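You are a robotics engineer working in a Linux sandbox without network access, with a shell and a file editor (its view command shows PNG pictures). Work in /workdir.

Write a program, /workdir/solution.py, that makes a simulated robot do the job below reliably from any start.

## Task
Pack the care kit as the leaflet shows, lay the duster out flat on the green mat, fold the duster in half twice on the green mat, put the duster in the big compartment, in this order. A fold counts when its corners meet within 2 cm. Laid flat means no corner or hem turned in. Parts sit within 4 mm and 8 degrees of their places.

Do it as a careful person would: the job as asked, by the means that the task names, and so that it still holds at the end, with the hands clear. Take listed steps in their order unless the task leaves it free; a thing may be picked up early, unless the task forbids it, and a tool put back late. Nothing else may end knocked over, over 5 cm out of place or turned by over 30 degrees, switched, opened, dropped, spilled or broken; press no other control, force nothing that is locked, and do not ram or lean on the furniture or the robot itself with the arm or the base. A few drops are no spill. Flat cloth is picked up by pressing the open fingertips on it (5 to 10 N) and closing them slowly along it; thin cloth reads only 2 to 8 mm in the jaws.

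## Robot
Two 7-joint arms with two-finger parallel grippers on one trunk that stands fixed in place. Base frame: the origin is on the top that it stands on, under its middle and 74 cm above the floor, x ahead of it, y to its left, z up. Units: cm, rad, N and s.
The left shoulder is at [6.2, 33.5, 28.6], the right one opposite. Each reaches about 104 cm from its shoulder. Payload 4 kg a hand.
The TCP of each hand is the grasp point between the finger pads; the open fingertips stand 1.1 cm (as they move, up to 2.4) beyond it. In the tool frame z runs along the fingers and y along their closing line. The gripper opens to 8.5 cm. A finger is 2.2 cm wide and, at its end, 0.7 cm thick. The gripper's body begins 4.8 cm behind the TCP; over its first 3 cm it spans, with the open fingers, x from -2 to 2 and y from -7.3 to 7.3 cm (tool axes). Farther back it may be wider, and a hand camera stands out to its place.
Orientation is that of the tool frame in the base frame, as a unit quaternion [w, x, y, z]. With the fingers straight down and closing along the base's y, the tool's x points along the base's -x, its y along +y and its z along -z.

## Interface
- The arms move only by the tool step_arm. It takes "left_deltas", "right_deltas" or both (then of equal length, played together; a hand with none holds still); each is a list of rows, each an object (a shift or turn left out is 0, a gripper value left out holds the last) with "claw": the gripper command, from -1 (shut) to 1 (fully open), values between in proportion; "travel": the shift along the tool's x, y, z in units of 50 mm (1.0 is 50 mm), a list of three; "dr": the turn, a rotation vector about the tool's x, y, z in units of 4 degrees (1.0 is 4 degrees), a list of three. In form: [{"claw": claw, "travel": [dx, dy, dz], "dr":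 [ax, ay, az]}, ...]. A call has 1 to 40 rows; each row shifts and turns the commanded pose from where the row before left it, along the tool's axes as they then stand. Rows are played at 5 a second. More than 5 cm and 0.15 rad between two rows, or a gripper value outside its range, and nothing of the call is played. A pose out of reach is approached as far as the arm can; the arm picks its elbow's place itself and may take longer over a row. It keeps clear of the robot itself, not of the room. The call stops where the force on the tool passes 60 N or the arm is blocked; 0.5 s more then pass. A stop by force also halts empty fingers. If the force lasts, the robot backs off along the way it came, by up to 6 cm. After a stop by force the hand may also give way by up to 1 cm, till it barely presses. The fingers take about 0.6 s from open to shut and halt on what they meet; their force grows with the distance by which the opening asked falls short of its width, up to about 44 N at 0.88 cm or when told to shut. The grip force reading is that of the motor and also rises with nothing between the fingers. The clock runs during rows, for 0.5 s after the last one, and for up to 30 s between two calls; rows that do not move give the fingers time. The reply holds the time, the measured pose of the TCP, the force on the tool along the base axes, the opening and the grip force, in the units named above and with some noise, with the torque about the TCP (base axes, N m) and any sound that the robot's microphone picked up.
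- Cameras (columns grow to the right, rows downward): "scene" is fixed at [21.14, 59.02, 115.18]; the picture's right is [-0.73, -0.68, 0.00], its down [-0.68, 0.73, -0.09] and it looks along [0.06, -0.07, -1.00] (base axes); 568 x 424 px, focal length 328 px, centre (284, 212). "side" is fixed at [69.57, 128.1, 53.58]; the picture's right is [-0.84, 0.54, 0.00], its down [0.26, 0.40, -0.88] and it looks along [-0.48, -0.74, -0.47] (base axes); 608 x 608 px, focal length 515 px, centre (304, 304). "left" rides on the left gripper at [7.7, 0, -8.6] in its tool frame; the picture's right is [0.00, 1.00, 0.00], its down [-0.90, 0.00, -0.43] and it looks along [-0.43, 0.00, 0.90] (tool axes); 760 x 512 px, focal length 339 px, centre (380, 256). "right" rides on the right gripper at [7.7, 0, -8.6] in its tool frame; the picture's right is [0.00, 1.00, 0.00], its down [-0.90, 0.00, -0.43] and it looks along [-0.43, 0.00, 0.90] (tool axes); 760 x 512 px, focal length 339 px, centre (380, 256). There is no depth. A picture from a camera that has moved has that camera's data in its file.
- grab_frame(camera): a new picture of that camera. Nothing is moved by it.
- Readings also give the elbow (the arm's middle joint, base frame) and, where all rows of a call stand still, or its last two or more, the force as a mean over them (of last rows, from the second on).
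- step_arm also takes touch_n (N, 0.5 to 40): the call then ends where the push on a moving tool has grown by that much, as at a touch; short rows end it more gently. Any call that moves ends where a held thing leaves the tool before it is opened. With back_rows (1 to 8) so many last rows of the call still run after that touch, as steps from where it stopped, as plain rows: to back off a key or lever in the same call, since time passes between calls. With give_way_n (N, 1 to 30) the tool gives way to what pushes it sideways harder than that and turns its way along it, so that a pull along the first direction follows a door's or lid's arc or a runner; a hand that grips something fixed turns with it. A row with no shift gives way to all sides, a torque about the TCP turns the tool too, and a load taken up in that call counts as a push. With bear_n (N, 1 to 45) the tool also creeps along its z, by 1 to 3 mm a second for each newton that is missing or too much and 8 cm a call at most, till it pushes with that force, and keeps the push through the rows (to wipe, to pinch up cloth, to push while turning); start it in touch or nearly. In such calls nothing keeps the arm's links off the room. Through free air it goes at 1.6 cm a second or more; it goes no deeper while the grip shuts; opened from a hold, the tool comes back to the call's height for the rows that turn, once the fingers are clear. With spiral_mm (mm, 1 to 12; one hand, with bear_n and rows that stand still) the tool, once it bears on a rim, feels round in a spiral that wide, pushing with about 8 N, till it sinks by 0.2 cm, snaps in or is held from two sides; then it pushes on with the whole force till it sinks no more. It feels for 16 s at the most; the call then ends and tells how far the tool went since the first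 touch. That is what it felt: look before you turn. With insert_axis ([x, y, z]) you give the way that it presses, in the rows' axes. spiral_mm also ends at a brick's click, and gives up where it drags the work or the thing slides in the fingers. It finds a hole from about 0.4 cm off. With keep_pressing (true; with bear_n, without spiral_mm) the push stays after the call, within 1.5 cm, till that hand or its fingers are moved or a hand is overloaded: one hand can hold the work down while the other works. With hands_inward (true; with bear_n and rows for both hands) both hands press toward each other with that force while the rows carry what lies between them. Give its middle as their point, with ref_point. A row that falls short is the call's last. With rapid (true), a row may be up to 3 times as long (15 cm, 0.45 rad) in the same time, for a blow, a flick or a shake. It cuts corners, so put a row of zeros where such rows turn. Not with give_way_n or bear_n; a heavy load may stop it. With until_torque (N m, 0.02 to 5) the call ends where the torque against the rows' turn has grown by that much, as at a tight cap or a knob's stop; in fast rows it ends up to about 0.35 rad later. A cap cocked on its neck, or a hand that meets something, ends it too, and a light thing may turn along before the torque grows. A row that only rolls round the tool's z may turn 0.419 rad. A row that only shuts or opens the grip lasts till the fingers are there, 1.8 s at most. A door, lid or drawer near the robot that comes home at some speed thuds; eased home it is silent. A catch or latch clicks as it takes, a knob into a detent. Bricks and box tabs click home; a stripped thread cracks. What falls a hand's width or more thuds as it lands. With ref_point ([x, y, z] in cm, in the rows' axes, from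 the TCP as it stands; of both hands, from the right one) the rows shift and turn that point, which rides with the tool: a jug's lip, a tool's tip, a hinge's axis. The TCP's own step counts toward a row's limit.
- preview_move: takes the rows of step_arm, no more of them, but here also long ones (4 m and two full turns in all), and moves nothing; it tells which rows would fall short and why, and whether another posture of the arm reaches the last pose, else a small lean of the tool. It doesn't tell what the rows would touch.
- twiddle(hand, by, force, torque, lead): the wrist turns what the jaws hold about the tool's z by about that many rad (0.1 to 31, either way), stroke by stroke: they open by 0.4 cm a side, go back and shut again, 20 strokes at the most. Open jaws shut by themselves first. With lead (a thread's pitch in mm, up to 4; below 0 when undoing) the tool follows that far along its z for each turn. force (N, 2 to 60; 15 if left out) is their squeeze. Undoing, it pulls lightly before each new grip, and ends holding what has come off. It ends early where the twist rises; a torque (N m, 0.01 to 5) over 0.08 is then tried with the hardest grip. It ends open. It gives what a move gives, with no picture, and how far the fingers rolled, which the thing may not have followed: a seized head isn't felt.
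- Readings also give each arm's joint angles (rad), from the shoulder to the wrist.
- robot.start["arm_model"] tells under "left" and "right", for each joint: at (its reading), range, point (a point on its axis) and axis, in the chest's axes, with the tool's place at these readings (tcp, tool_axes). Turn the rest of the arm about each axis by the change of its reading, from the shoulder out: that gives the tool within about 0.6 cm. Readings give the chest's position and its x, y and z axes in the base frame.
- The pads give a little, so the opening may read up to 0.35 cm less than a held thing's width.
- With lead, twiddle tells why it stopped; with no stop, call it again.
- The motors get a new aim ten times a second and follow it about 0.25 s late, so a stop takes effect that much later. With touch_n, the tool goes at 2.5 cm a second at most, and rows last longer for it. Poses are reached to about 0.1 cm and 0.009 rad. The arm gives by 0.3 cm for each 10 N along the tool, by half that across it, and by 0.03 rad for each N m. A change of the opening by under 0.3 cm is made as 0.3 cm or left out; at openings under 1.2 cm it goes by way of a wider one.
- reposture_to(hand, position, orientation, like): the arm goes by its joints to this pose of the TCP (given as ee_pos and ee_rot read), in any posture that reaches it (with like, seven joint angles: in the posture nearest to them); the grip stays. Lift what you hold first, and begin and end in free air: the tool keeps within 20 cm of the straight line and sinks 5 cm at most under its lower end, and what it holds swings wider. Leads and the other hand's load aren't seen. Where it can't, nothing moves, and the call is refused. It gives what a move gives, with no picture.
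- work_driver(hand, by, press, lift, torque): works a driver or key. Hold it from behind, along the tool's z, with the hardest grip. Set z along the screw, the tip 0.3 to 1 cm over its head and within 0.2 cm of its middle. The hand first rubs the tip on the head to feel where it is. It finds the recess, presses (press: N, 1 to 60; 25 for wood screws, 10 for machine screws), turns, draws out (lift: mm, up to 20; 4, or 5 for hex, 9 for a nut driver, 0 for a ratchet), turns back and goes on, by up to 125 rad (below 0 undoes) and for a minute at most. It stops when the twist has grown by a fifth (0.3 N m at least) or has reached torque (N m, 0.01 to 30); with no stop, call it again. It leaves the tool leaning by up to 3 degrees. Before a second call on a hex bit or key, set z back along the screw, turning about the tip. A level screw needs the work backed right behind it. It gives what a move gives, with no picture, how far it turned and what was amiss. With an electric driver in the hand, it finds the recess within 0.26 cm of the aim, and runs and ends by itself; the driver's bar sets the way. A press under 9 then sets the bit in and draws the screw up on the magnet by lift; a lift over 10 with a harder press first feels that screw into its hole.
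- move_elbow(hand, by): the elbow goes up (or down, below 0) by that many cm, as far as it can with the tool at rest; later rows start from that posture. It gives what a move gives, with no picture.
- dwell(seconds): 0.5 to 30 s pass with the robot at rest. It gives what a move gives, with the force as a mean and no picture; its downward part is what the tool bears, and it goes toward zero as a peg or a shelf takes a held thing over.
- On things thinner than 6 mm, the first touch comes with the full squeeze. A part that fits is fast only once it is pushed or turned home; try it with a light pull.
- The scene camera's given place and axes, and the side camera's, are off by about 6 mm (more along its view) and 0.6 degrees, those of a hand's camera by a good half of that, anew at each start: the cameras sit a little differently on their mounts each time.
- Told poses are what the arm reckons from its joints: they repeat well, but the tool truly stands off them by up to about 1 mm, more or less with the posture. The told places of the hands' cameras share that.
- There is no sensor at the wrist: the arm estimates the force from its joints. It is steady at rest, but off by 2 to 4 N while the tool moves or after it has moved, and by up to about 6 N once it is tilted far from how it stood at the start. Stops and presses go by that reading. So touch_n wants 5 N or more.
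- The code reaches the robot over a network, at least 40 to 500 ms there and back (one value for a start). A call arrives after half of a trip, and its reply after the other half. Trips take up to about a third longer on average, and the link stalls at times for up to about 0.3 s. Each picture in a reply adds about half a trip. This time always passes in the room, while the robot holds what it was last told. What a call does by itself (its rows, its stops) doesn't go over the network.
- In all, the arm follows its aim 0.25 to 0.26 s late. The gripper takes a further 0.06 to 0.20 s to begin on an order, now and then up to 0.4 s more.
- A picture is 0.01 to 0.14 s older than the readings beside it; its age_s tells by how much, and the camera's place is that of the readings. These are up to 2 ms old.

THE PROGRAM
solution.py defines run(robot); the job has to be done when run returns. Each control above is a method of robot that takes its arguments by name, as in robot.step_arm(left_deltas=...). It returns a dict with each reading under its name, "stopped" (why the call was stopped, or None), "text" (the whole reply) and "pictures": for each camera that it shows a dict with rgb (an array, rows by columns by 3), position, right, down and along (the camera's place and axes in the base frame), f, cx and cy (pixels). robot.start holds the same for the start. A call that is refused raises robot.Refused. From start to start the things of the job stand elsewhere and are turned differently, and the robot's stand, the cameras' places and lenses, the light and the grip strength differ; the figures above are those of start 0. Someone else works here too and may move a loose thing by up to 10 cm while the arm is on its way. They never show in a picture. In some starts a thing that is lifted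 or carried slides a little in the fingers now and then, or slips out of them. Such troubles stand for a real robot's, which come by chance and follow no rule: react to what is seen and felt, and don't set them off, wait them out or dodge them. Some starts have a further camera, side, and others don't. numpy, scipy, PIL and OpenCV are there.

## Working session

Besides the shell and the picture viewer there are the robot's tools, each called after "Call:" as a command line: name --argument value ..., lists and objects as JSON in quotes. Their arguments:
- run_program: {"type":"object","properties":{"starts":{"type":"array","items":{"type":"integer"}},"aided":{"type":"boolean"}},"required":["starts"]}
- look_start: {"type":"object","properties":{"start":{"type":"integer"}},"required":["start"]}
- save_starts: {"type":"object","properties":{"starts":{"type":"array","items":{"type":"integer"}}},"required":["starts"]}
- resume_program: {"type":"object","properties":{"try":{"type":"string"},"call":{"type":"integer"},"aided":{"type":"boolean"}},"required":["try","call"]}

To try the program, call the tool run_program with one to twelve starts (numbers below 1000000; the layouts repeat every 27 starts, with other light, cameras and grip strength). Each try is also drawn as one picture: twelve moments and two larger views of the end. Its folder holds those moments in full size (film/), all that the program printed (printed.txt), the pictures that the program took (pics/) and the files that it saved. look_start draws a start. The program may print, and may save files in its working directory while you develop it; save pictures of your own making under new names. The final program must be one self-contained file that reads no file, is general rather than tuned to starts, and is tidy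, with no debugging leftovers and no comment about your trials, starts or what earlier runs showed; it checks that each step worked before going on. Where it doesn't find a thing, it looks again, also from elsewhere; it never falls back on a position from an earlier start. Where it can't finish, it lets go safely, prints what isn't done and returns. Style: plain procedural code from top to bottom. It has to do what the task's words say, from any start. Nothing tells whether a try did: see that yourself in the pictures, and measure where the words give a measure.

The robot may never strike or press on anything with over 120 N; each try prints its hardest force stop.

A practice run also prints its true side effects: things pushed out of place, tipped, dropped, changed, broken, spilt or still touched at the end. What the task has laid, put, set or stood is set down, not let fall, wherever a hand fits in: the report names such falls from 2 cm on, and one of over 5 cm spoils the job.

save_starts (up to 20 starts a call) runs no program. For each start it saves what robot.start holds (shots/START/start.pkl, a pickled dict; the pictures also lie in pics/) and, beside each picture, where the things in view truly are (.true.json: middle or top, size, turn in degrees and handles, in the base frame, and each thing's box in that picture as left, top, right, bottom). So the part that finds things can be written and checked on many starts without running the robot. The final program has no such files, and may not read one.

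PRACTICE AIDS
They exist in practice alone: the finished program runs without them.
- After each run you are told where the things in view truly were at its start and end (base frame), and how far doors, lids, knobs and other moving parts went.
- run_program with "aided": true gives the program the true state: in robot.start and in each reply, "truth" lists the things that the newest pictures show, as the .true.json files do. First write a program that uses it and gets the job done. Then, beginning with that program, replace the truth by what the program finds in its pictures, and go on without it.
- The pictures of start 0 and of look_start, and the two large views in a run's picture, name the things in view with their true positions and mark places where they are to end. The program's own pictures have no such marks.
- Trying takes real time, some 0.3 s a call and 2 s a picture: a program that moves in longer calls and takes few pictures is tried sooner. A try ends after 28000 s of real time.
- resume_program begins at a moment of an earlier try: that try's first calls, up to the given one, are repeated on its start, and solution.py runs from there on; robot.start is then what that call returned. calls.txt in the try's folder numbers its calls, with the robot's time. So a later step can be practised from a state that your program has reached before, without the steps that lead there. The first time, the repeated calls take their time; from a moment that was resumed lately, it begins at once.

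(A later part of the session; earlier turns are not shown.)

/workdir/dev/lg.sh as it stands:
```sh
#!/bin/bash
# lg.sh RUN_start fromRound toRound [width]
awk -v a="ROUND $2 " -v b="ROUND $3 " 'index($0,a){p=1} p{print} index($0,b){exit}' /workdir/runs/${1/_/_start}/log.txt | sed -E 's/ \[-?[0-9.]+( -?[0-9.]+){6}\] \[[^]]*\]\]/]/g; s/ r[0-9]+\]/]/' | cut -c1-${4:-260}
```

```bash
cd /workdir; python3 dev/sum.py 071; python3 dev/packets.py 071
```

```text
== 071_start163 {}
 -> 0.21
1 left [0.29@7.4] trail -> 0.34
2 right [0.29@7.6 0.24@5.8] span23.4>26.1 -> 0.31
3 left [0.35@7.9 0.24@5.8] span23.2>25.1 -> 0.31
4 none trail -> 0.35
5 left [0.15@3.6 0.20@5.8] span26.9>31.0 -> 0.49
6 right [0.15@2.4 0.00@5.4] -> 0.48
7 right [0.15@2.4 0.15@5.7] span22.7>27.6 -> 0.65
 -> 0.66
8 hem9 slid rim 18.60 47.92 [0.24@1.1 0.20@1.9] span25.7>26.7 -> 0.99 z0.3,0.0,0.2,1.2 | a0.97 1.00 s-0.2,-0.4,-0.3,-0.4 b0.3,0.4,0.8,0.8
10 fold1 [0.24@12.0 0.24@12.9] -> 0.51 z-2.1,-1.1,0.6,0.3 d0.5,29.4,27.4,28.9,26.9,2.3
11 fold2 rim 28.20 42.30 [0.29@2.4 0.29@11.7] -> 0.27 z0.6,0.6,0.4,0.3 d0.4,0.9,3.1,0.6,2.9,2.4 | a0.98 1.00 s0.0,0.0,0.2,-0.7 b0.3,0.3,0.2,0.7
12 put [0.55@11.9 2.24@64.5] -> 0.26 z1.4,1.4,1.0,0.7 d0.5,0.5,0.2,0.0,0.5,0.5 | a0.97 1.00 s-0.0,-0.3,-0.4,-0.0 b0.2,0.3,0.1,0.3
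13 doneDONE
== 071_start164 {}
 -> 0.20
1 left [0.36@6.0] trail -> 0.24
2 right [0.36@5.6 0.24@3.3] span15.5>16.7 -> 0.46
3 left [0.20@5.0 0.24@4.1] span18.1>20.1 -> 0.64
 -> 0.64
4 hem5 slid rim 16.79 46.34 [0.20@1.9 0.16@0.8] span26.0>27.4 -> 0.99 z0.2,0.1,0.7,0.9 | a0.97 1.00 s0.0,-0.4,-0.7,-0.6 b1.1,0.3,0.9,0.1
6 fold1 [0.24@13.2 0.24@11.9] -> 0.49 z-1.8,0.4,0.3,-1.5 d28.6,29.5,2.1,0.9,26.7,27.6
7 fold2 rim 32.97 47.32 [0.29@1.0 0.29@10.9] SHORT SHORT -> 0.26 z0.6,0.5,0.3,1.7 d1.1,0.7,1.9,0.7,0.9,1.3 | a0.96 1.00 s-0.0,-0.6,-0.8,0.4 b0.6,0.2,0.4,0.6
8 put [0.40@12.8] -> 0.26 z1.3,0.9,0.7,2.1 d0.7,0.4,2.2,0.4,1.6,1.9 | a0.96 1.00 s0.2,-0.2,-0.6,-0.4 b0.1,0.7,0.1,0.3
9 doneDONE
== 071_start169 {}
 -> 0.20
1 left [0.75@1.4] trail -> 0.21
2 right [0.87@1.6 0.36@4.1] span15.1>19.8 -> 0.29
3 left SHORT -> 0.29
4 left [0.60@5.4 0.36@3.6] span14.8>16.9 -> 0.33
5 none trail -> 0.38
6 left [0.27@6.2 0.33@1.8] span19.7>20.2 -> 0.40
7 right [0.27@6.3 0.21@2.5] span20.8>24.7 -> 0.44
8 none trail -> 0.44
9 left [0.24@5.1 0.21@4.3] span29.0>33.0 -> 0.42
10 right [0.24@4.0 0.24@4.7] span16.5>22.1 -> 0.72
 -> 0.73
11 hem12 slid rim 14.02 43.27 [0.21@1.5 0.21@2.1] SHORT span25.7>30.9 -> 0.37
13 left [0.21@5.8 2.49@65.6] trail -> 0.31
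14 right [0.21@5.2 0.27@3.3] span21.3>24.6 -> 0.41
15 left [0.24@4.4 0.27@2.5] span17.1>18.9 -> 0.54
16 none trail -> 0.38
17 right [0.24@4.5 0.21@6.3] span27.3>31.9 -> 0.35
18 left [0.24@1.1 0.21@6.2] span17.8>19.2 -> 0.36
19 none trail -> 0.34
20 right [0.21@5.3 0.21@5.4] span23.0>29.9 -> 0.48
21 left [0.24@5.3 0.24@4.8] span21.6>24.0 -> 0.69
22 endFAIL dev limit
== 071_start171 {}
 -> 0.20
1 left [0.29@6.3] trail -> 0.33
2 right [0.29@5.9 0.55@4.3] span23.3>25.2 -> 0.32
3 right [0.29@6.1 0.20@4.8] span17.8>20.0 -> 0.35
4 none trail -> 0.36
5 left [0.33@4.5 0.20@1.7] span27.5>31.9 -> 0.45
6 right [0.33@4.7 0.24@5.0] span16.2>20.0 -> 0.56
7 none trail -> 0.35
8 left [0.20@5.8 0.24@4.0] span23.8>28.1 -> 0.41
9 right [0.20@10.3 0.15@4.1] span13.8>18.5 -> 0.41
10 none trail -> 0.27
11 left [0.33@6.6 0.15@6.3] span15.9>17.3 -> 0.33
12 right [0.33@3.9 0.35@5.5] span14.4>19.8 -> 0.44
13 none trail -> 0.36
14 left [0.29@4.4 0.35@5.5] span21.5>25.7 -> 0.26
 -> 0.27
15 left [0.33@5.6] trail -> 0.27
16 right [0.33@5.0 0.29@3.8] span20.0>22.2 -> 0.36
17 left [0.24@2.5 0.29@3.5] span11.7>19.5 -> 0.23
18 none trail -> 0.27
19 right [0.24@5.2 0.24@3.4] span19.4>26.8 -> 0.44
20 left [0.20@5.1 0.24@3.4] span21.1>24.1 -> 0.33
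21 none trail -> 0.27
22 right [0.20@4.0 0.35@3.2] span23.2>25.3 -> 0.34
23 left [0.29@5.3 0.35@2.8] span23.1>24.8 -> 0.24
24 endFAIL dev limit
== 071_start173 {}
 -> 0.19
1 left [0.32@7.2] trail -> 0.33
2 right SHORT [0.32@6.7 0.00@3.7] -> 0.32
3 right [0.32@6.7 0.45@3.4] span21.4>23.3 -> 0.47
4 left [0.26@4.8 0.29@5.8] span21.1>22.8 -> 0.63
 -> 0.66
5 hem6 slid rim 16.98 46.22 [0.29@2.0 0.00@2.4] -> 0.69
7 left [0.19@6.7] trail -> 0.33
8 right [0.19@7.1 0.26@4.7] span19.9>25.8 -> 0.47
9 left [0.19@5.3 0.26@4.4] span20.2>21.7 -> 0.62
 -> 0.63
10 hem11 slid rim 16.11 42.12 [0.26@1.9 0.26@2.6] span22.4>23.0 -> 0.88
12 hem13 slid rim 19.53 45.91 [0.16@2.4 0.29@0.5] span22.8>22.9 -> 0.95 z0.5,0.3,0.4,0.3 | a0.93 0.99 s-0.1,0.3,-0.5,-3.4 b1.4,1.6,0.4,0.1
14 hem15 slid rim 18.38 47.55 [0.19@2.5 0.19@2.1] span25.6>26.1 -> 0.99 z0.7,1.8,0.3,0.5 | a0.96 0.99 s-0.6,-0.3,-0.3,-0.5 b1.7,0.5,0.2,0.5
16 hem17 slid rim 18.64 47.87 [0.19@2.2 0.19@1.9] span25.7>26.0 -> 0.99 z0.3,0.3,0.4,0.3 | a0.98 1.00 s-0.1,-0.4,-0.3,-0.4 b0.2,0.8,0.5,0.3
18 fold1 [0.26@13.2 0.26@12.9] -> 0.50 z-0.7,-0.3,0.6,0.4 d1.3,30.1,29.7,28.8,28.4,0.4
19 endFAIL dev limit
== 071_start178 {}
 -> 0.20
1 left [0.40@5.8] trail -> 0.18
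2 none -> 0.19
3 left [0.51@5.2] trail -> 0.18
4 none -> 0.20
5 left [0.44@5.0] trail -> 0.34
6 right [0.44@4.7 0.25@5.3] span21.1>28.1 -> 0.42
7 left [0.21@5.5 0.25@5.3] span21.0>23.2 -> 0.52
 -> 0.53
8 hem9 slid rim 16.97 46.51 [0.25@2.8 0.21@2.8] span26.0>32.0 -> 0.49
10 left [0.25@4.1 2.49@51.8] trail -> 0.48
11 right [0.25@4.2 0.29@5.3] span29.1>32.4 -> 0.48
12 left [0.32@1.6 0.29@5.4] span19.3>20.6 -> 0.38
13 none trail -> 0.35
14 right [0.32@1.6 0.21@6.1] span20.2>22.6 -> 0.41
15 left [0.25@4.8 0.21@6.6] SHORT span28.7>37.1 trail -> 0.44
16 right [0.25@3.6 0.11@5.6] SHORT span29.2>35.4 trail -> 0.45
17 right [0.25@3.0 0.29@5.1] span29.4>33.2 -> 0.56
18 left [0.25@4.9 0.29@5.2] span23.6>25.5 -> 0.76
 -> 0.77
19 hem20 slid rim 18.17 47.65 [0.29@2.3 0.21@1.7] span25.9>26.5 -> 0.99 z0.3,0.8,0.3,0.9 | a0.97 1.00 s-0.3,-0.5,-0.2,-0.5 b0.5,0.5,0.5,0.1
21 fold1 [0.25@13.0 0.25@13.0] -> 0.51 z-0.8,-1.2,0.4,1.0 d0.8,29.6,29.3,28.9,28.6,0.3
22 endFAIL dev limit
== 071_start181 {}
 -> 0.24
1 left [0.27@6.0] trail -> 0.35
2 right [0.34@4.8 0.00@8.0] -> 0.35
3 right [0.34@4.8 0.19@5.1] span23.8>27.9 -> 0.52
4 left [0.23@4.8 0.19@4.8] span23.4>25.1 -> 0.76
 -> 0.79
5 hem6 slid rim 17.13 46.72 [0.23@1.9 0.19@1.6] span26.0>26.8 -> 1.00 z0.5,0.6,0.3,0.3 | a0.98 1.00 s-0.2,-0.3,-0.2,-0.6 b0.1,0.5,0.6,0.3
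7 fold1 [0.23@13.1 0.23@13.1] -> 0.49 z-0.8,-2.4,0.3,0.4 d1.1,29.3,29.1,28.2,28.0,0.2
8 fold2 rim 27.83 41.92 [0.23@2.5 0.23@12.1] -> 0.49 z-0.9,-2.2,0.3,0.4 d1.1,29.3,29.1,28.2,28.0,0.2 | a1.74 0.99 s12.6,-0.8,13.3,-1.1 b0.3,1.0,0.8,0.8
9 fold2 rim 28.13 41.77 [0.27@2.6 0.27@11.9] -> 0.26 z0.7,1.2,0.3,0.4 d0.4,0.5,0.5,0.7,0.5,0.1 | a0.92 1.01 s-0.3,0.1,-1.5,-1.1 b0.1,0.6,0.3,0.5
10 left [0.19@13.3 2.20@63.7] trail -> 0.35
11 right [0.19@7.4 0.23@5.1] span17.6>19.9 -> 0.43
12 left [0.23@5.0 0.23@4.6] span17.7>20.5 -> 0.34
13 none trail -> 0.31
14 right [0.23@4.8 0.23@5.3] span21.7>23.3 -> 0.46
15 left [0.19@5.0 0.23@5.3] span21.7>30.7 -> 0.45
16 none trail -> 0.37
17 right [0.19@3.0 0.30@4.6] span24.9>29.7 -> 0.43
18 left SHORT [0.00@7.6 0.30@3.8] -> 0.41
19 left [0.27@4.9 0.30@3.8] span13.1>14.2 -> 0.27
20 endFAIL dev limit
== 071_start185 {}
 -> 0.21
1 left [0.39@4.9] trail -> 0.17
2 none -> 0.19
3 left [0.27@3.5] trail -> 0.33
4 right [0.27@7.2 0.24@4.6] span19.5>21.9 -> 0.56
5 left [0.24@5.0 0.24@4.4] span22.5>24.9 -> 0.75
 -> 0.76
6 hem7 slid rim 17.40 46.71 [0.84@2.1 0.21@0.9] span25.7>27.3 -> 0.40
8 left [0.24@4.7] trail -> 0.31
9 right [0.27@1.8 0.33@4.6] span23.2>26.3 -> 0.54
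10 left [0.21@3.0 0.33@8.4] span21.4>23.8 -> 0.45
11 none trail -> 0.31
12 right [0.21@2.7 0.51@5.0] span18.4>18.3 -> 0.72
 -> 0.72
13 hem14 slid rim 13.25 42.45 [0.27@2.0 0.27@1.8] span25.6>27.6 -> 0.55
15 left [0.24@9.6 2.49@66.8] trail -> 0.32
16 right [0.24@10.7 0.21@4.2] span21.0>23.4 -> 0.68
 -> 0.71
17 hem18 slid rim 19.35 48.31 [0.21@1.9 0.21@2.4] span25.4>26.4 -> 1.00 z0.5,0.3,0.3,0.3 | a0.97 1.00 s0.2,-0.6,-0.0,-0.9 b0.1,1.1,0.5,0.4
19 fold1 [0.24@13.2 0.21@11.2] -> 0.51 z0.7,-0.8,-0.5,0.3 d28.7,28.5,1.1,3.8,29.8,29.6
20 endFAIL dev limit
071_start163  11 fold2 strip [[15.0, 41.0, 0.3], [13.0, 42.1, 0.6], [41.9, 42.2, -1.1], [42.4, 42.1, -2.1]]
       corners {left: [0.29 [2.37 2.73]], right: [0.29 [11.66 12.23]]}
      DUSTER held  max 2.6 [[-2.0, 1.2], [-1.2, 1.2], [-2.5, 0.6]] z [0.3 0.6 3.3 3.4]
      SEEN 2 0 ope max 3.1 [[-2.0, 1.3], [-2.6, 1.2], [-2.9, 1.0]] z [0.3 0.4 0.6 0.6]
      DUSTER scoop max 3.3 [[-2.1, 1.2], [-2.7, 1.1], [-3.1, 1.0]] z [0.3 0.4 0.5 0.5]
       scooped {left: [0.55 [11.88 14.29]], right: [2.24 [64.52 66.15]]}
      DUSTER put [ max 0.5 [[0.0, -0.4], [0.0, -0.5], [-0.2, 0.0]] z [0.7 1.  1.4 1.4]
      SEEN 2 0 ope max 0.5 [[0.0, -0.5], [0.0, -0.5], [-0.2, 0.0]] z [0.7 1.  1.4 1.4]
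071_start164  7 fold2 strip [[13.2, 47.1, 0.3], [14.1, 47.3, 0.4], [40.8, 46.2, -1.5], [42.7, 47.2, -1.8]]
       corners {left: [0.29 [0.99 2.28]], right: [0.29 [10.91 12.01]]}
      SEEN 2 0 ope max 1.9 [[0.7, 0.1], [1.1, -0.7], [-0.2, 0.7]] z [0.3 0.5 1.7 0.6]
      DUSTER scoop max 1.9 [[0.7, 0.1], [0.9, -0.7], [-0.4, 0.7]] z [0.3 0.5 1.7 0.7]
       scooped {left: [0.40 [12.83 13.40]], right: [2.95 [69.21 70.33]]}
      DUSTER put [ max 2.2 [[0.0, 0.4], [1.0, 1.6], [-0.2, -0.2]] z [0.7 0.9 2.1 1.2]
      SEEN 2 0 ope max 2.2 [[0.0, 0.4], [1.0, 1.6], [-0.2, -0.3]] z [0.7 0.9 2.1 1.3]
071_start181  8 fold2 strip [[18.4, 42.2, 0.3], [18.6, 42.3, 0.4], [47.7, 42.1, -0.8], [46.6, 42.2, -2.4]]
       corners {left: [0.23 [2.54 2.59]], right: [0.23 [12.10 12.11]]}
      SEEN 2 0 ope max 29.3 [[0.2, 0.1], [29.3, 0.0], [28.2, 0.1]] z [ 0.3  0.4 -0.9 -2.2]
071_start181  9 fold2 strip [[18.4, 42.2, 0.3], [18.6, 42.3, 0.4], [47.7, 42.2, -0.9], [46.6, 42.3, -2.2]]
       corners {left: [0.27 [2.64 2.69]], right: [0.27 [11.91 11.98]]}
      DUSTER held  max 1.8 [[0.2, 0.1], [1.8, 0.4], [1.3, 0.2]] z [0.3 0.4 3.4 3.6]
      SEEN 2 0 ope max 0.7 [[0.1, 0.1], [0.5, -0.1], [0.6, 0.3]] z [0.3 0.4 0.7 1.2]
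```

```bash
cd /workdir && dev/lg.sh 071_169 12 13 420; echo; dev/lg.sh 071_178 9 10 420; echo; dev/lg.sh 071_185 7 8 420; echo; dev/lg.sh 071_185 14 15 420
```

```text
[144 t384] ROUND 12 slid
[144 t384] rim 14.02 43.27
[145 t390] move {left: [[46.68 44.63 13.22 -0.25 -0.26 -1.02] [0.07 0.11 -0.48 -0.01 -0.01 0.00] [2.50 -2.50 -1.10] 8.49]} None
[146 t395] move {right: [[46.68 12.67 13.22 -2.89 -0.26 1.02] [0.07 -0.26 -0.76 -0.00 0.00 -0.01] [-0.80 -0.60 -1.10] 8.52]} None
[147 t398] move {left: [[46.68 40.33 -0.78 -0.25 -0.26 -1.02] [0.02 -0.02 -0.44 -0.01 -0.01 0.00] [3.20 -0.10 -2.10] 8.49], right: [[46.68 16.97 -0.78 -2.89 -0.26 1.02] [0.02 -0.36 -0.75 -0.00 0.00 -0.01] [-0.70 -0.50 -1.10] 8.52]} None
[148 t402] move {left: [[47.48 43.47 1.38 -0.25 -0.26 -1.02] [0.03 0.01 -0.39 -0.01 -0.00 0.01] [4.30 -1.90 -3.10] 0.21], right: [[47.48 13.83 1.38 -2.89 -0.26 1.02] [0.02 -0.34 -0.67 -0.01 0.00 -0.00] [0.10 0.40 -0.80] 0.21]} None
[148 t402] HOLD corners {left: [0.21 [1.51 26.72]], right: [0.21 [2.12 14.15]]}
[149 t403] move {left: [[47.48 43.47 5.38 -0.25 -0.26 -1.02] [-0.03 0.00 -0.39 -0.01 -0.00 0.00] [3.70 -2.70 -2.10] 0.21], right: [[47.48 13.83 5.38 -2.89 -0.26 1.02] [-0.02 -0.21 -0.71 -0.01 0.00 -0.00] [-0.10 0.10 -0.50] 0.21]} None
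[150 t405] move {left: [[47.48 46.47 5.38 -0.25 -0.26 -1.02] [0.06 -0.48 -0.36 -0.01 -0.00 -0.00] [3.40 -2.80 -1.60] 0.21], right: [[47.48 10.83 5.38 -2.89 -0.26 1.02] [0.00 0.26 -0.73 -0.01 0.00 -0.00] [-1.40 0.30 -0.60] 0.09]} stopped in row 7 (right hand): the held thing left the tool; the commanded pose is now the measured one
[150 t405] SHORT {left: [[47.48 46.47 5.38 -0.25 -0.26 -1.02] [47.54 45.99 5.02 -0.26 -0.26 -1.02] [-0.54 1.24 0.31 1.13 -0.76 1.83 -1.86]], right: [[47.48 10.83 5.38 -2.89 -0.26 1.02] [47.48 11.09 4.65 -2.90 -0.26 1.02] [0.39 1.08 0.05 1.59 -1.44 1.09 1.03]]} stopped in row 7 (right hand): the held thing left the tool; the commanded pose is now the measured one stopped in row 7 (right hand): the held thing left the 
[150 t405] stretched 25.68 30.95 {left: [[3.40 -2.80 -1.60] 0.21], right: [[-1.40 0.30 -0.60] 0.09]} stopped in row 7 (right hand): the held thing left the tool; the commanded pose is now the measured one
[150 t405] turn over 29.95 12.00 0.90 0.00
[151 t415] move {left: [[12.00 51.10 4.05 -2.98 0.00 -0.30] [-0.01 -0.01 -0.10 0.00 0.00 0.00] [-0.10 -0.20 -1.10] 0.15], right: [[12.00 18.61 3.26 -0.16 0.00 0.90] [-0.01 -0.12 -0.00 -0.00 0.00 -0.00] [-0.60 -0.40 1.00] 0.09]} None
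[151 t415] DUSTER laid [[38.80 50.20 0.30] [28.50 44.60 0.60] [37.40 50.10 1.40] [11.00 50.60 2.80]] 0.37 top 4.00
[153 t418] move {left: [[12.00 52.28 13.87 -2.98 0.00 -0.30] [-0.10 -0.01 -0.12 0.00 0.00 0.00] [-0.40 -1.50 -0.80] 2.49], right: [[12.04 15.59 11.88 -0.16 -0.02 0.82] [-0.03 -0.02 0.03 0.00 -0.01 -0.00] [-0.60 -0.90 -0.50] 2.49]} None
[154 t422] move {right: [[32.14 -17.91 21.99 -1.57 -0.06 -0.04] [0.01 -0.03 0.08 -0.00 -0.00 0.00] [0.30 0.00 -0.50] 2.49]} None
[155 t426] move {left: [[32.30 51.73 34.97 -1.57 -0.12 -0.10] [0.03 -0.05 -0.06 -0.00 -0.00 -0.00] [-0.10 -1.90 -1.20] 8.52]} None
[157 t431] move {left: [[36.07 12.47 35.00 -3.14 -0.02 0.01] [0.00 -0.02 -0.11 0.00 -0.00 -0.00] [0.40 -0.10 -1.60] 8.52]} None
[158 t431] SEEN 0 0 open 0.37 top 4.00 dist [11.64 1.20 27.70 10.55 18.53 26.51] z [0.30 0.60 1.50 2.60] mid [6.25 10.98] [[38.80 50.20 0.30] [28.60 44.60 0.60] [37.60 50.10 1.50] [11.10 50.70 2.60]]
[158 t431] shape? [29.80 29.80] 0.32 1.02 [-3.37 -9.66 -16.82 -13.67] [0.36 0.38 1.37 0.21]
[158 t431] ROUND 13 left

[117 t269] ROUND 9 slid
[117 t269] rim 16.97 46.51
[118 t275] move {left: [[46.51 47.87 13.22 -0.25 -0.26 -1.02] [0.00 0.30 -0.37 -0.00 -0.00 0.01] [-2.30 -0.20 -1.70] 8.51]} None
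[119 t280] move {right: [[46.51 15.61 13.22 -2.89 -0.26 1.02] [-0.09 -0.15 -0.64 -0.00 0.00 -0.01] [5.10 -0.60 2.80] 8.51]} None
[120 t284] move {left: [[46.51 43.57 -0.78 -0.25 -0.26 -1.02] [-0.09 0.29 -0.49 -0.00 -0.00 0.01] [-0.60 2.10 -2.10] 8.51], right: [[46.51 19.91 -0.78 -2.89 -0.26 1.02] [-0.10 -0.22 -0.65 -0.00 0.00 -0.01] [3.00 -0.90 1.30] 8.51]} None
[121 t287] move {left: [[47.31 46.70 1.38 -0.25 -0.26 -1.02] [-0.03 0.35 -0.39 0.00 0.01 0.00] [-0.80 0.90 -2.10] 0.25], right: [[47.31 16.78 1.38 -2.89 -0.26 1.02] [-0.07 -0.23 -0.64 -0.00 -0.00 -0.01] [4.90 0.20 2.80] 0.21]} None
[121 t287] HOLD corners {left: [0.25 [2.83 17.34]], right: [0.21 [2.83 6.15]]}
[122 t288] move {left: [[47.31 46.70 5.38 -0.25 -0.26 -1.02] [-0.15 0.24 -0.47 0.00 0.00 0.01] [-2.60 1.50 -2.80] 0.21], right: [[47.31 16.78 5.38 -2.89 -0.26 1.02] [-0.08 -0.18 -0.66 -0.00 0.00 -0.01] [2.50 0.20 2.10] 0.21]} None
[123 t290] move {left: [[47.31 49.70 5.38 -0.25 -0.26 -1.02] [-0.11 0.36 -0.36 0.00 0.00 0.00] [-1.20 2.40 -2.40] 0.21], right: [[47.31 13.78 5.38 -2.89 -0.26 1.02] [-0.05 -0.20 -0.62 -0.00 -0.00 -0.01] [4.50 -1.40 1.00] 0.21]} None
[123 t290] stretched 25.97 31.97 {left: [[-1.20 2.40 -2.40] 0.21], right: [[4.50 -1.40 1.00] 0.21]} None
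[123 t290] turn over 30.97 12.00 0.90 0.00
[124 t300] move {left: [[12.00 56.80 4.05 -2.98 0.00 -0.30] [-0.13 0.28 -0.40 0.00 0.01 0.01] [1.30 1.20 -0.90] 0.21], right: [[12.00 23.29 3.26 -0.16 0.00 0.90] [-0.08 -0.19 -0.66 -0.00 0.00 -0.00] [3.20 -0.20 0.80] 0.21]} None
[124 t300] DUSTER laid [[9.40 24.30 2.00] [33.80 38.50 0.30] [13.90 57.20 2.90] [30.80 38.90 1.20]] 0.47 top 3.00
[126 t302] move {left: [[12.00 57.98 13.87 -2.98 0.00 -0.30] [-0.12 0.30 -0.34 -0.01 0.00 0.01] [0.00 3.90 0.50] 2.49], right: [[12.00 20.16 11.75 -0.16 0.00 0.90] [-0.09 -0.17 -0.66 -0.00 0.00 -0.00] [1.40 -1.20 2.20] 2.49]} None
[127 t307] move {right: [[32.14 -17.91 21.99 -1.57 -0.06 -0.04] [-0.10 -0.03 -0.52 0.00 -0.00 -0.00] [3.00 -0.80 -0.40] 2.49]} None
[128 t310] move {left: [[32.28 51.75 34.97 -1.57 -0.12 -0.10] [-0.12 0.16 -0.29 0.00 -0.00 0.01] [1.00 1.70 -1.50] 8.51]} None
[130 t314] move {left: [[36.05 12.49 35.00 -3.14 -0.02 0.01] [-0.21 0.10 -0.58 -0.01 0.00 0.01] [-0.70 2.50 0.70] 8.51]} None
[131 t314] SEEN 0 0 open 0.49 top 2.90 dist [28.35 36.15 26.13 28.23 2.82 26.26] z [0.70 0.30 1.10 1.40] mid [-0.33 -2.70] [[9.10 24.40 0.70] [33.70 38.50 0.30] [15.40 60.00 1.10] [30.90 38.80 1.40]]
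[131 t314] shape? [29.80 29.80] 0.46 0.90 [40.26 -1.22 4.01 15.24] [40.80 0.90 1.26 0.08]
[131 t314] ROUND 10 left

[95 t210] ROUND 7 slid
[95 t210] rim 17.40 46.71
[96 t217] move {left: [[46.51 48.07 13.22 -0.25 -0.26 -1.02] [-0.07 -0.00 -0.23 -0.00 -0.00 -0.00] [-0.60 0.30 2.50] 8.52]} None
[97 t220] move {right: [[46.51 16.04 13.22 -2.89 -0.26 1.02] [0.01 -0.33 -0.78 -0.01 0.00 -0.01] [0.10 -1.70 -2.30] 8.52]} None
[98 t224] move {left: [[46.51 43.77 -0.78 -0.25 -0.26 -1.02] [-0.17 0.02 -0.25 -0.00 -0.00 -0.00] [0.60 1.80 2.50] 8.52], right: [[46.51 20.34 -0.78 -2.89 -0.26 1.02] [-0.13 -0.41 -0.81 -0.01 0.00 -0.01] [-0.30 -2.00 -2.90] 8.52]} None
[99 t227] move {left: [[47.31 46.90 1.38 -0.25 -0.26 -1.02] [-0.19 -0.04 -0.26 -0.00 0.00 0.00] [0.20 -0.90 2.30] 0.84], right: [[47.31 17.21 1.38 -2.89 -0.26 1.02] [-0.11 -0.39 -0.79 -0.00 0.00 -0.01] [-1.00 0.70 -2.60] 0.21]} None
[99 t227] HOLD corners {left: [0.84 [2.15 16.33]], right: [0.21 [0.90 16.24]]}
[100 t228] move {left: [[47.31 46.90 5.38 -0.25 -0.26 -1.02] [-0.20 0.05 -0.25 -0.00 0.00 0.00] [0.70 -0.50 2.40] 0.84], right: [[47.31 17.21 5.38 -2.89 -0.26 1.02] [-0.08 -0.28 -0.77 -0.00 0.00 -0.01] [-1.10 2.20 -2.70] 0.21]} None
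[101 t230] move {left: [[47.31 49.90 5.38 -0.25 -0.26 -1.02] [-0.21 -2.39 -0.26 0.00 0.00 0.01] [0.00 1.20 2.30] 0.24], right: [[47.31 14.21 5.38 -2.89 -0.26 1.02] [-0.13 2.09 -0.82 -0.00 -0.00 -0.01] [-1.10 -0.80 -1.50] 0.00]} stopped in row 4 (left hand): the force on the tool changed by as much as was asked; the commanded pose now lies on the row's line, as far along as the tool got
[101 t230] SHORT {left: [[47.31 49.90 5.38 -0.25 -0.26 -1.02] [47.10 47.51 5.12 -0.25 -0.26 -1.01] [-0.71 1.24 -0.01 1.09 -0.53 1.74 -2.01]], right: [[47.31 14.21 5.38 -2.89 -0.26 1.02] [47.18 16.30 4.56 -2.89 -0.26 1.01] [0.44 1.10 -0.02 1.51 -1.44 1.00 0.95]]} stopped in row 4 (left hand): the force on the tool changed by as much as was asked; the commanded pose now lies on the row's line, as far along as the tool 
[101 t230] stretched 25.74 27.28 {left: [[0.00 1.20 2.30] 0.24], right: [[-1.10 -0.80 -1.50] 0.00]} stopped in row 4 (left hand): the force on the tool changed by as much as was asked; the commanded pose now lies on the row's line, as far along as the tool got
[101 t230] turn over 26.28 12.00 0.90 0.00
[103 t233] move {right: [[48.05 12.96 12.59 -2.89 -0.26 1.01] [0.04 0.03 -0.01 -0.00 0.00 -0.00] [-2.20 0.30 -2.30] 3.00]} None
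[104 t236] move {right: [[32.11 -17.88 21.99 -1.57 -0.05 -0.05] [-0.10 0.08 0.02 -0.00 -0.00 0.00] [-0.90 2.00 -1.10] 3.00]} None
[105 t245] move {left: [[29.00 49.00 3.85 -0.60 0.00 0.00] [0.00 -0.17 0.02 0.00 -0.00 -0.00] [0.30 -0.60 0.70] 0.24]} None
[106 t246] move {left: [[29.00 49.00 4.05 -0.60 0.00 0.00] [-0.01 -0.18 0.04 0.00 -0.00 -0.00] [1.30 0.40 -0.30] 0.24]} None
[108 t249] move {left: [[29.00 49.00 14.05 -0.60 0.00 0.00] [0.01 -0.20 0.09 0.00 -0.00 -0.00] [-0.20 1.10 -0.10] 3.03], right: [[32.52 -17.51 31.95 -1.57 -0.14 -0.12] [-0.10 0.06 -0.01 -0.00 0.00 0.01] [-0.30 1.80 -2.10] 3.00]} None
[109 t250] move {right: [[32.11 -17.88 21.99 -1.57 -0.05 -0.05] [-0.16 0.08 -0.05 -0.01 -0.01 -0.00] [-1.90 -2.70 -1.70] 3.00]} None
[110 t253] move {left: [[32.28 51.73 34.97 -1.57 -0.12 -0.10] [0.07 -0.02 -0.02 0.00 0.00 -0.00] [-0.40 0.30 0.90] 8.52]} None
[112 t256] move {left: [[36.05 12.47 35.00 -3.14 -0.02 0.01] [0.19 -0.13 0.18 0.01 -0.00 -0.00] [0.10 1.20 -0.40] 8.52]} None
[113 t256] SEEN 0 0 open 0.40 top 2.80 dist [12.15 32.47 6.93 20.55 6.60 25.90] z [0.60 0.30 1.80 2.20] mid [5.62 -11.35] [[27.00 19.00 0.60] [25.90 31.10 0.30] [29.10 51.40 1.80] [29.40 25.50 2.20]]
[113 t256] shape? [29.80 29.80] 0.38 0.95 [-9.56 -11.21 -16.85 10.92] [4.98 0.24 0.26 2.61]
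[113 t256] ROUND 8 left

[190 t443] ROUND 14 slid
[190 t443] rim 13.25 42.45
[191 t449] move {left: [[46.51 43.81 13.22 -0.25 -0.26 -1.02] [0.01 0.27 -0.35 0.01 0.00 0.00] [-1.60 0.90 3.10] 8.52]} None
[192 t453] move {right: [[46.51 11.89 13.22 -2.89 -0.26 1.02] [0.04 -0.07 -0.83 0.00 -0.00 -0.00] [-2.00 -2.60 -1.10] 8.52]} None
[193 t456] move {left: [[46.51 39.51 -0.78 -0.25 -0.26 -1.02] [0.02 0.29 -0.27 0.00 0.00 0.00] [-0.20 1.50 2.80] 8.52], right: [[46.51 16.19 -0.78 -2.89 -0.26 1.02] [-0.01 -0.06 -0.83 0.00 -0.00 -0.00] [-1.60 -1.30 -0.60] 8.52]} None
[194 t459] move {left: [[47.31 42.64 1.38 -0.25 -0.26 -1.02] [0.03 0.22 -0.29 0.01 0.00 0.00] [0.00 -2.20 4.00] 0.27], right: [[47.31 13.06 1.38 -2.89 -0.26 1.02] [-0.01 -0.00 -0.80 -0.00 0.00 -0.00] [1.00 1.40 0.60] 0.27]} None
[194 t459] HOLD corners {left: [0.27 [2.04 19.12]], right: [0.27 [1.84 14.81]]}
[195 t460] move {left: [[47.31 42.64 5.38 -0.25 -0.26 -1.02] [-0.02 0.27 -0.28 0.01 0.00 0.01] [-0.40 -1.30 2.10] 0.21], right: [[47.31 13.06 5.38 -2.89 -0.26 1.02] [-0.06 -0.04 -0.77 -0.00 0.00 -0.00] [-1.50 0.20 -3.60] 0.24]} None
[196 t462] move {left: [[47.31 45.64 5.38 -0.25 -0.26 -1.02] [-0.04 -1.90 -0.29 0.01 0.00 0.00] [-0.80 2.10 2.60] 0.21], right: [[47.31 10.06 5.38 -2.89 -0.26 1.02] [-0.03 2.12 -0.77 -0.00 0.00 -0.00] [0.00 1.10 -1.40] 0.09]} stopped in row 5 (right hand): the force on the tool changed by as much as was asked; the commanded pose now lies on the row's line, as far along as the tool got
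[196 t462] SHORT {left: [[47.31 45.64 5.38 -0.25 -0.26 -1.02] [47.27 43.74 5.09 -0.24 -0.26 -1.01] [-0.67 1.20 -0.04 1.21 -0.54 1.64 -2.02]], right: [[47.31 10.06 5.38 -2.89 -0.26 1.02] [47.28 12.18 4.61 -2.89 -0.26 1.01] [0.36 1.09 -0.03 1.58 -1.41 1.03 1.02]]} stopped in row 5 (right hand): the force on the tool changed by as much as was asked; the commanded pose now lies on the row's line, as far along as the tool
[196 t462] stretched 25.63 27.62 {left: [[-0.80 2.10 2.60] 0.21], right: [[0.00 1.10 -1.40] 0.09]} stopped in row 5 (right hand): the force on the tool changed by as much as was asked; the commanded pose now lies on the row's line, as far along as the tool got
[196 t462] turn over 26.62 12.00 0.90 0.00
[197 t470] move {left: [[12.00 54.60 4.05 -2.98 0.00 -0.30] [0.01 -0.02 -0.11 -0.00 0.00 0.00] [0.80 1.30 1.20] 0.21], right: [[12.00 25.45 3.26 -0.16 0.00 0.90] [0.04 0.01 0.01 0.00 -0.00 0.00] [0.60 1.70 -0.70] 0.00]} None
[197 t470] DUSTER laid [[48.20 45.30 -4.40] [36.70 60.70 0.70] [11.80 54.40 3.50] [36.90 60.20 0.50]] 0.53 top 3.50
[199 t473] move {left: [[12.00 55.79 13.87 -2.98 0.00 -0.30] [0.04 0.06 -0.13 -0.00 0.00 0.00] [-0.90 0.00 -0.70] 2.52], right: [[12.00 22.32 11.75 -0.16 0.00 0.90] [0.07 -0.01 0.05 0.00 -0.00 0.00] [-0.50 -0.80 -1.80] 2.49]} None
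[200 t478] move {right: [[32.11 -17.88 21.99 -1.57 -0.05 -0.05] [0.09 0.07 0.07 -0.00 -0.00 0.00] [-1.70 1.00 -1.80] 2.49]} None
[201 t480] elbow left [[-1.96 0.44 -0.75 2.15 0.23 0.96 0.91] 477.70 [-1.39 0.33 0.00 2.17 -0.07 0.94 1.29]] [-1.39 0.33 0.01 2.16 -0.07 0.95 1.28] [0.48 -0.09 -0.01] 
[202 t490] elbow right [[-0.34 1.08 -1.95 1.99 -2.23 -1.72 2.93] 480.40 [0.55 0.14 -0.00 2.01 0.03 1.05 1.01]] [0.48 0.14 -0.07 2.01 0.04 1.05 1.00] [-0.43 0.85 0.03] 
[203 t495] move {left: [[32.28 51.73 34.97 -1.57 -0.12 -0.10] [-0.03 -0.10 -0.06 -0.00 0.01 0.00] [0.20 0.00 0.10] 8.52]} None
[205 t498] move {left: [[36.05 12.47 35.00 -3.14 -0.02 0.01] [-0.21 -0.20 -0.32 -0.01 0.00 0.01] [0.30 0.40 0.00] 8.52]} None
[206 t498] SEEN 0 0 open 0.55 top 2.60 dist [19.22 38.89 18.70 26.50 0.54 26.60] z [-4.40 0.70 0.50 0.50] mid [10.90 12.35] [[48.20 45.30 -4.40] [36.70 60.70 0.70] [10.70 55.60 0.50] [36.90 60.20 0.50]]
[206 t498] shape? [29.80 29.80] 0.49 0.98 [12.37 -9.57 -15.44 -7.83] [2.11 3.28 1.41 1.15]
[206 t498] ROUND 15 left
```

```bash
cd /workdir && python3 dev/vs.py 071_169:11,12,13 071_178:8,9,10 071_185:6,7,8,13,14,15
```

```text
(no output)
```

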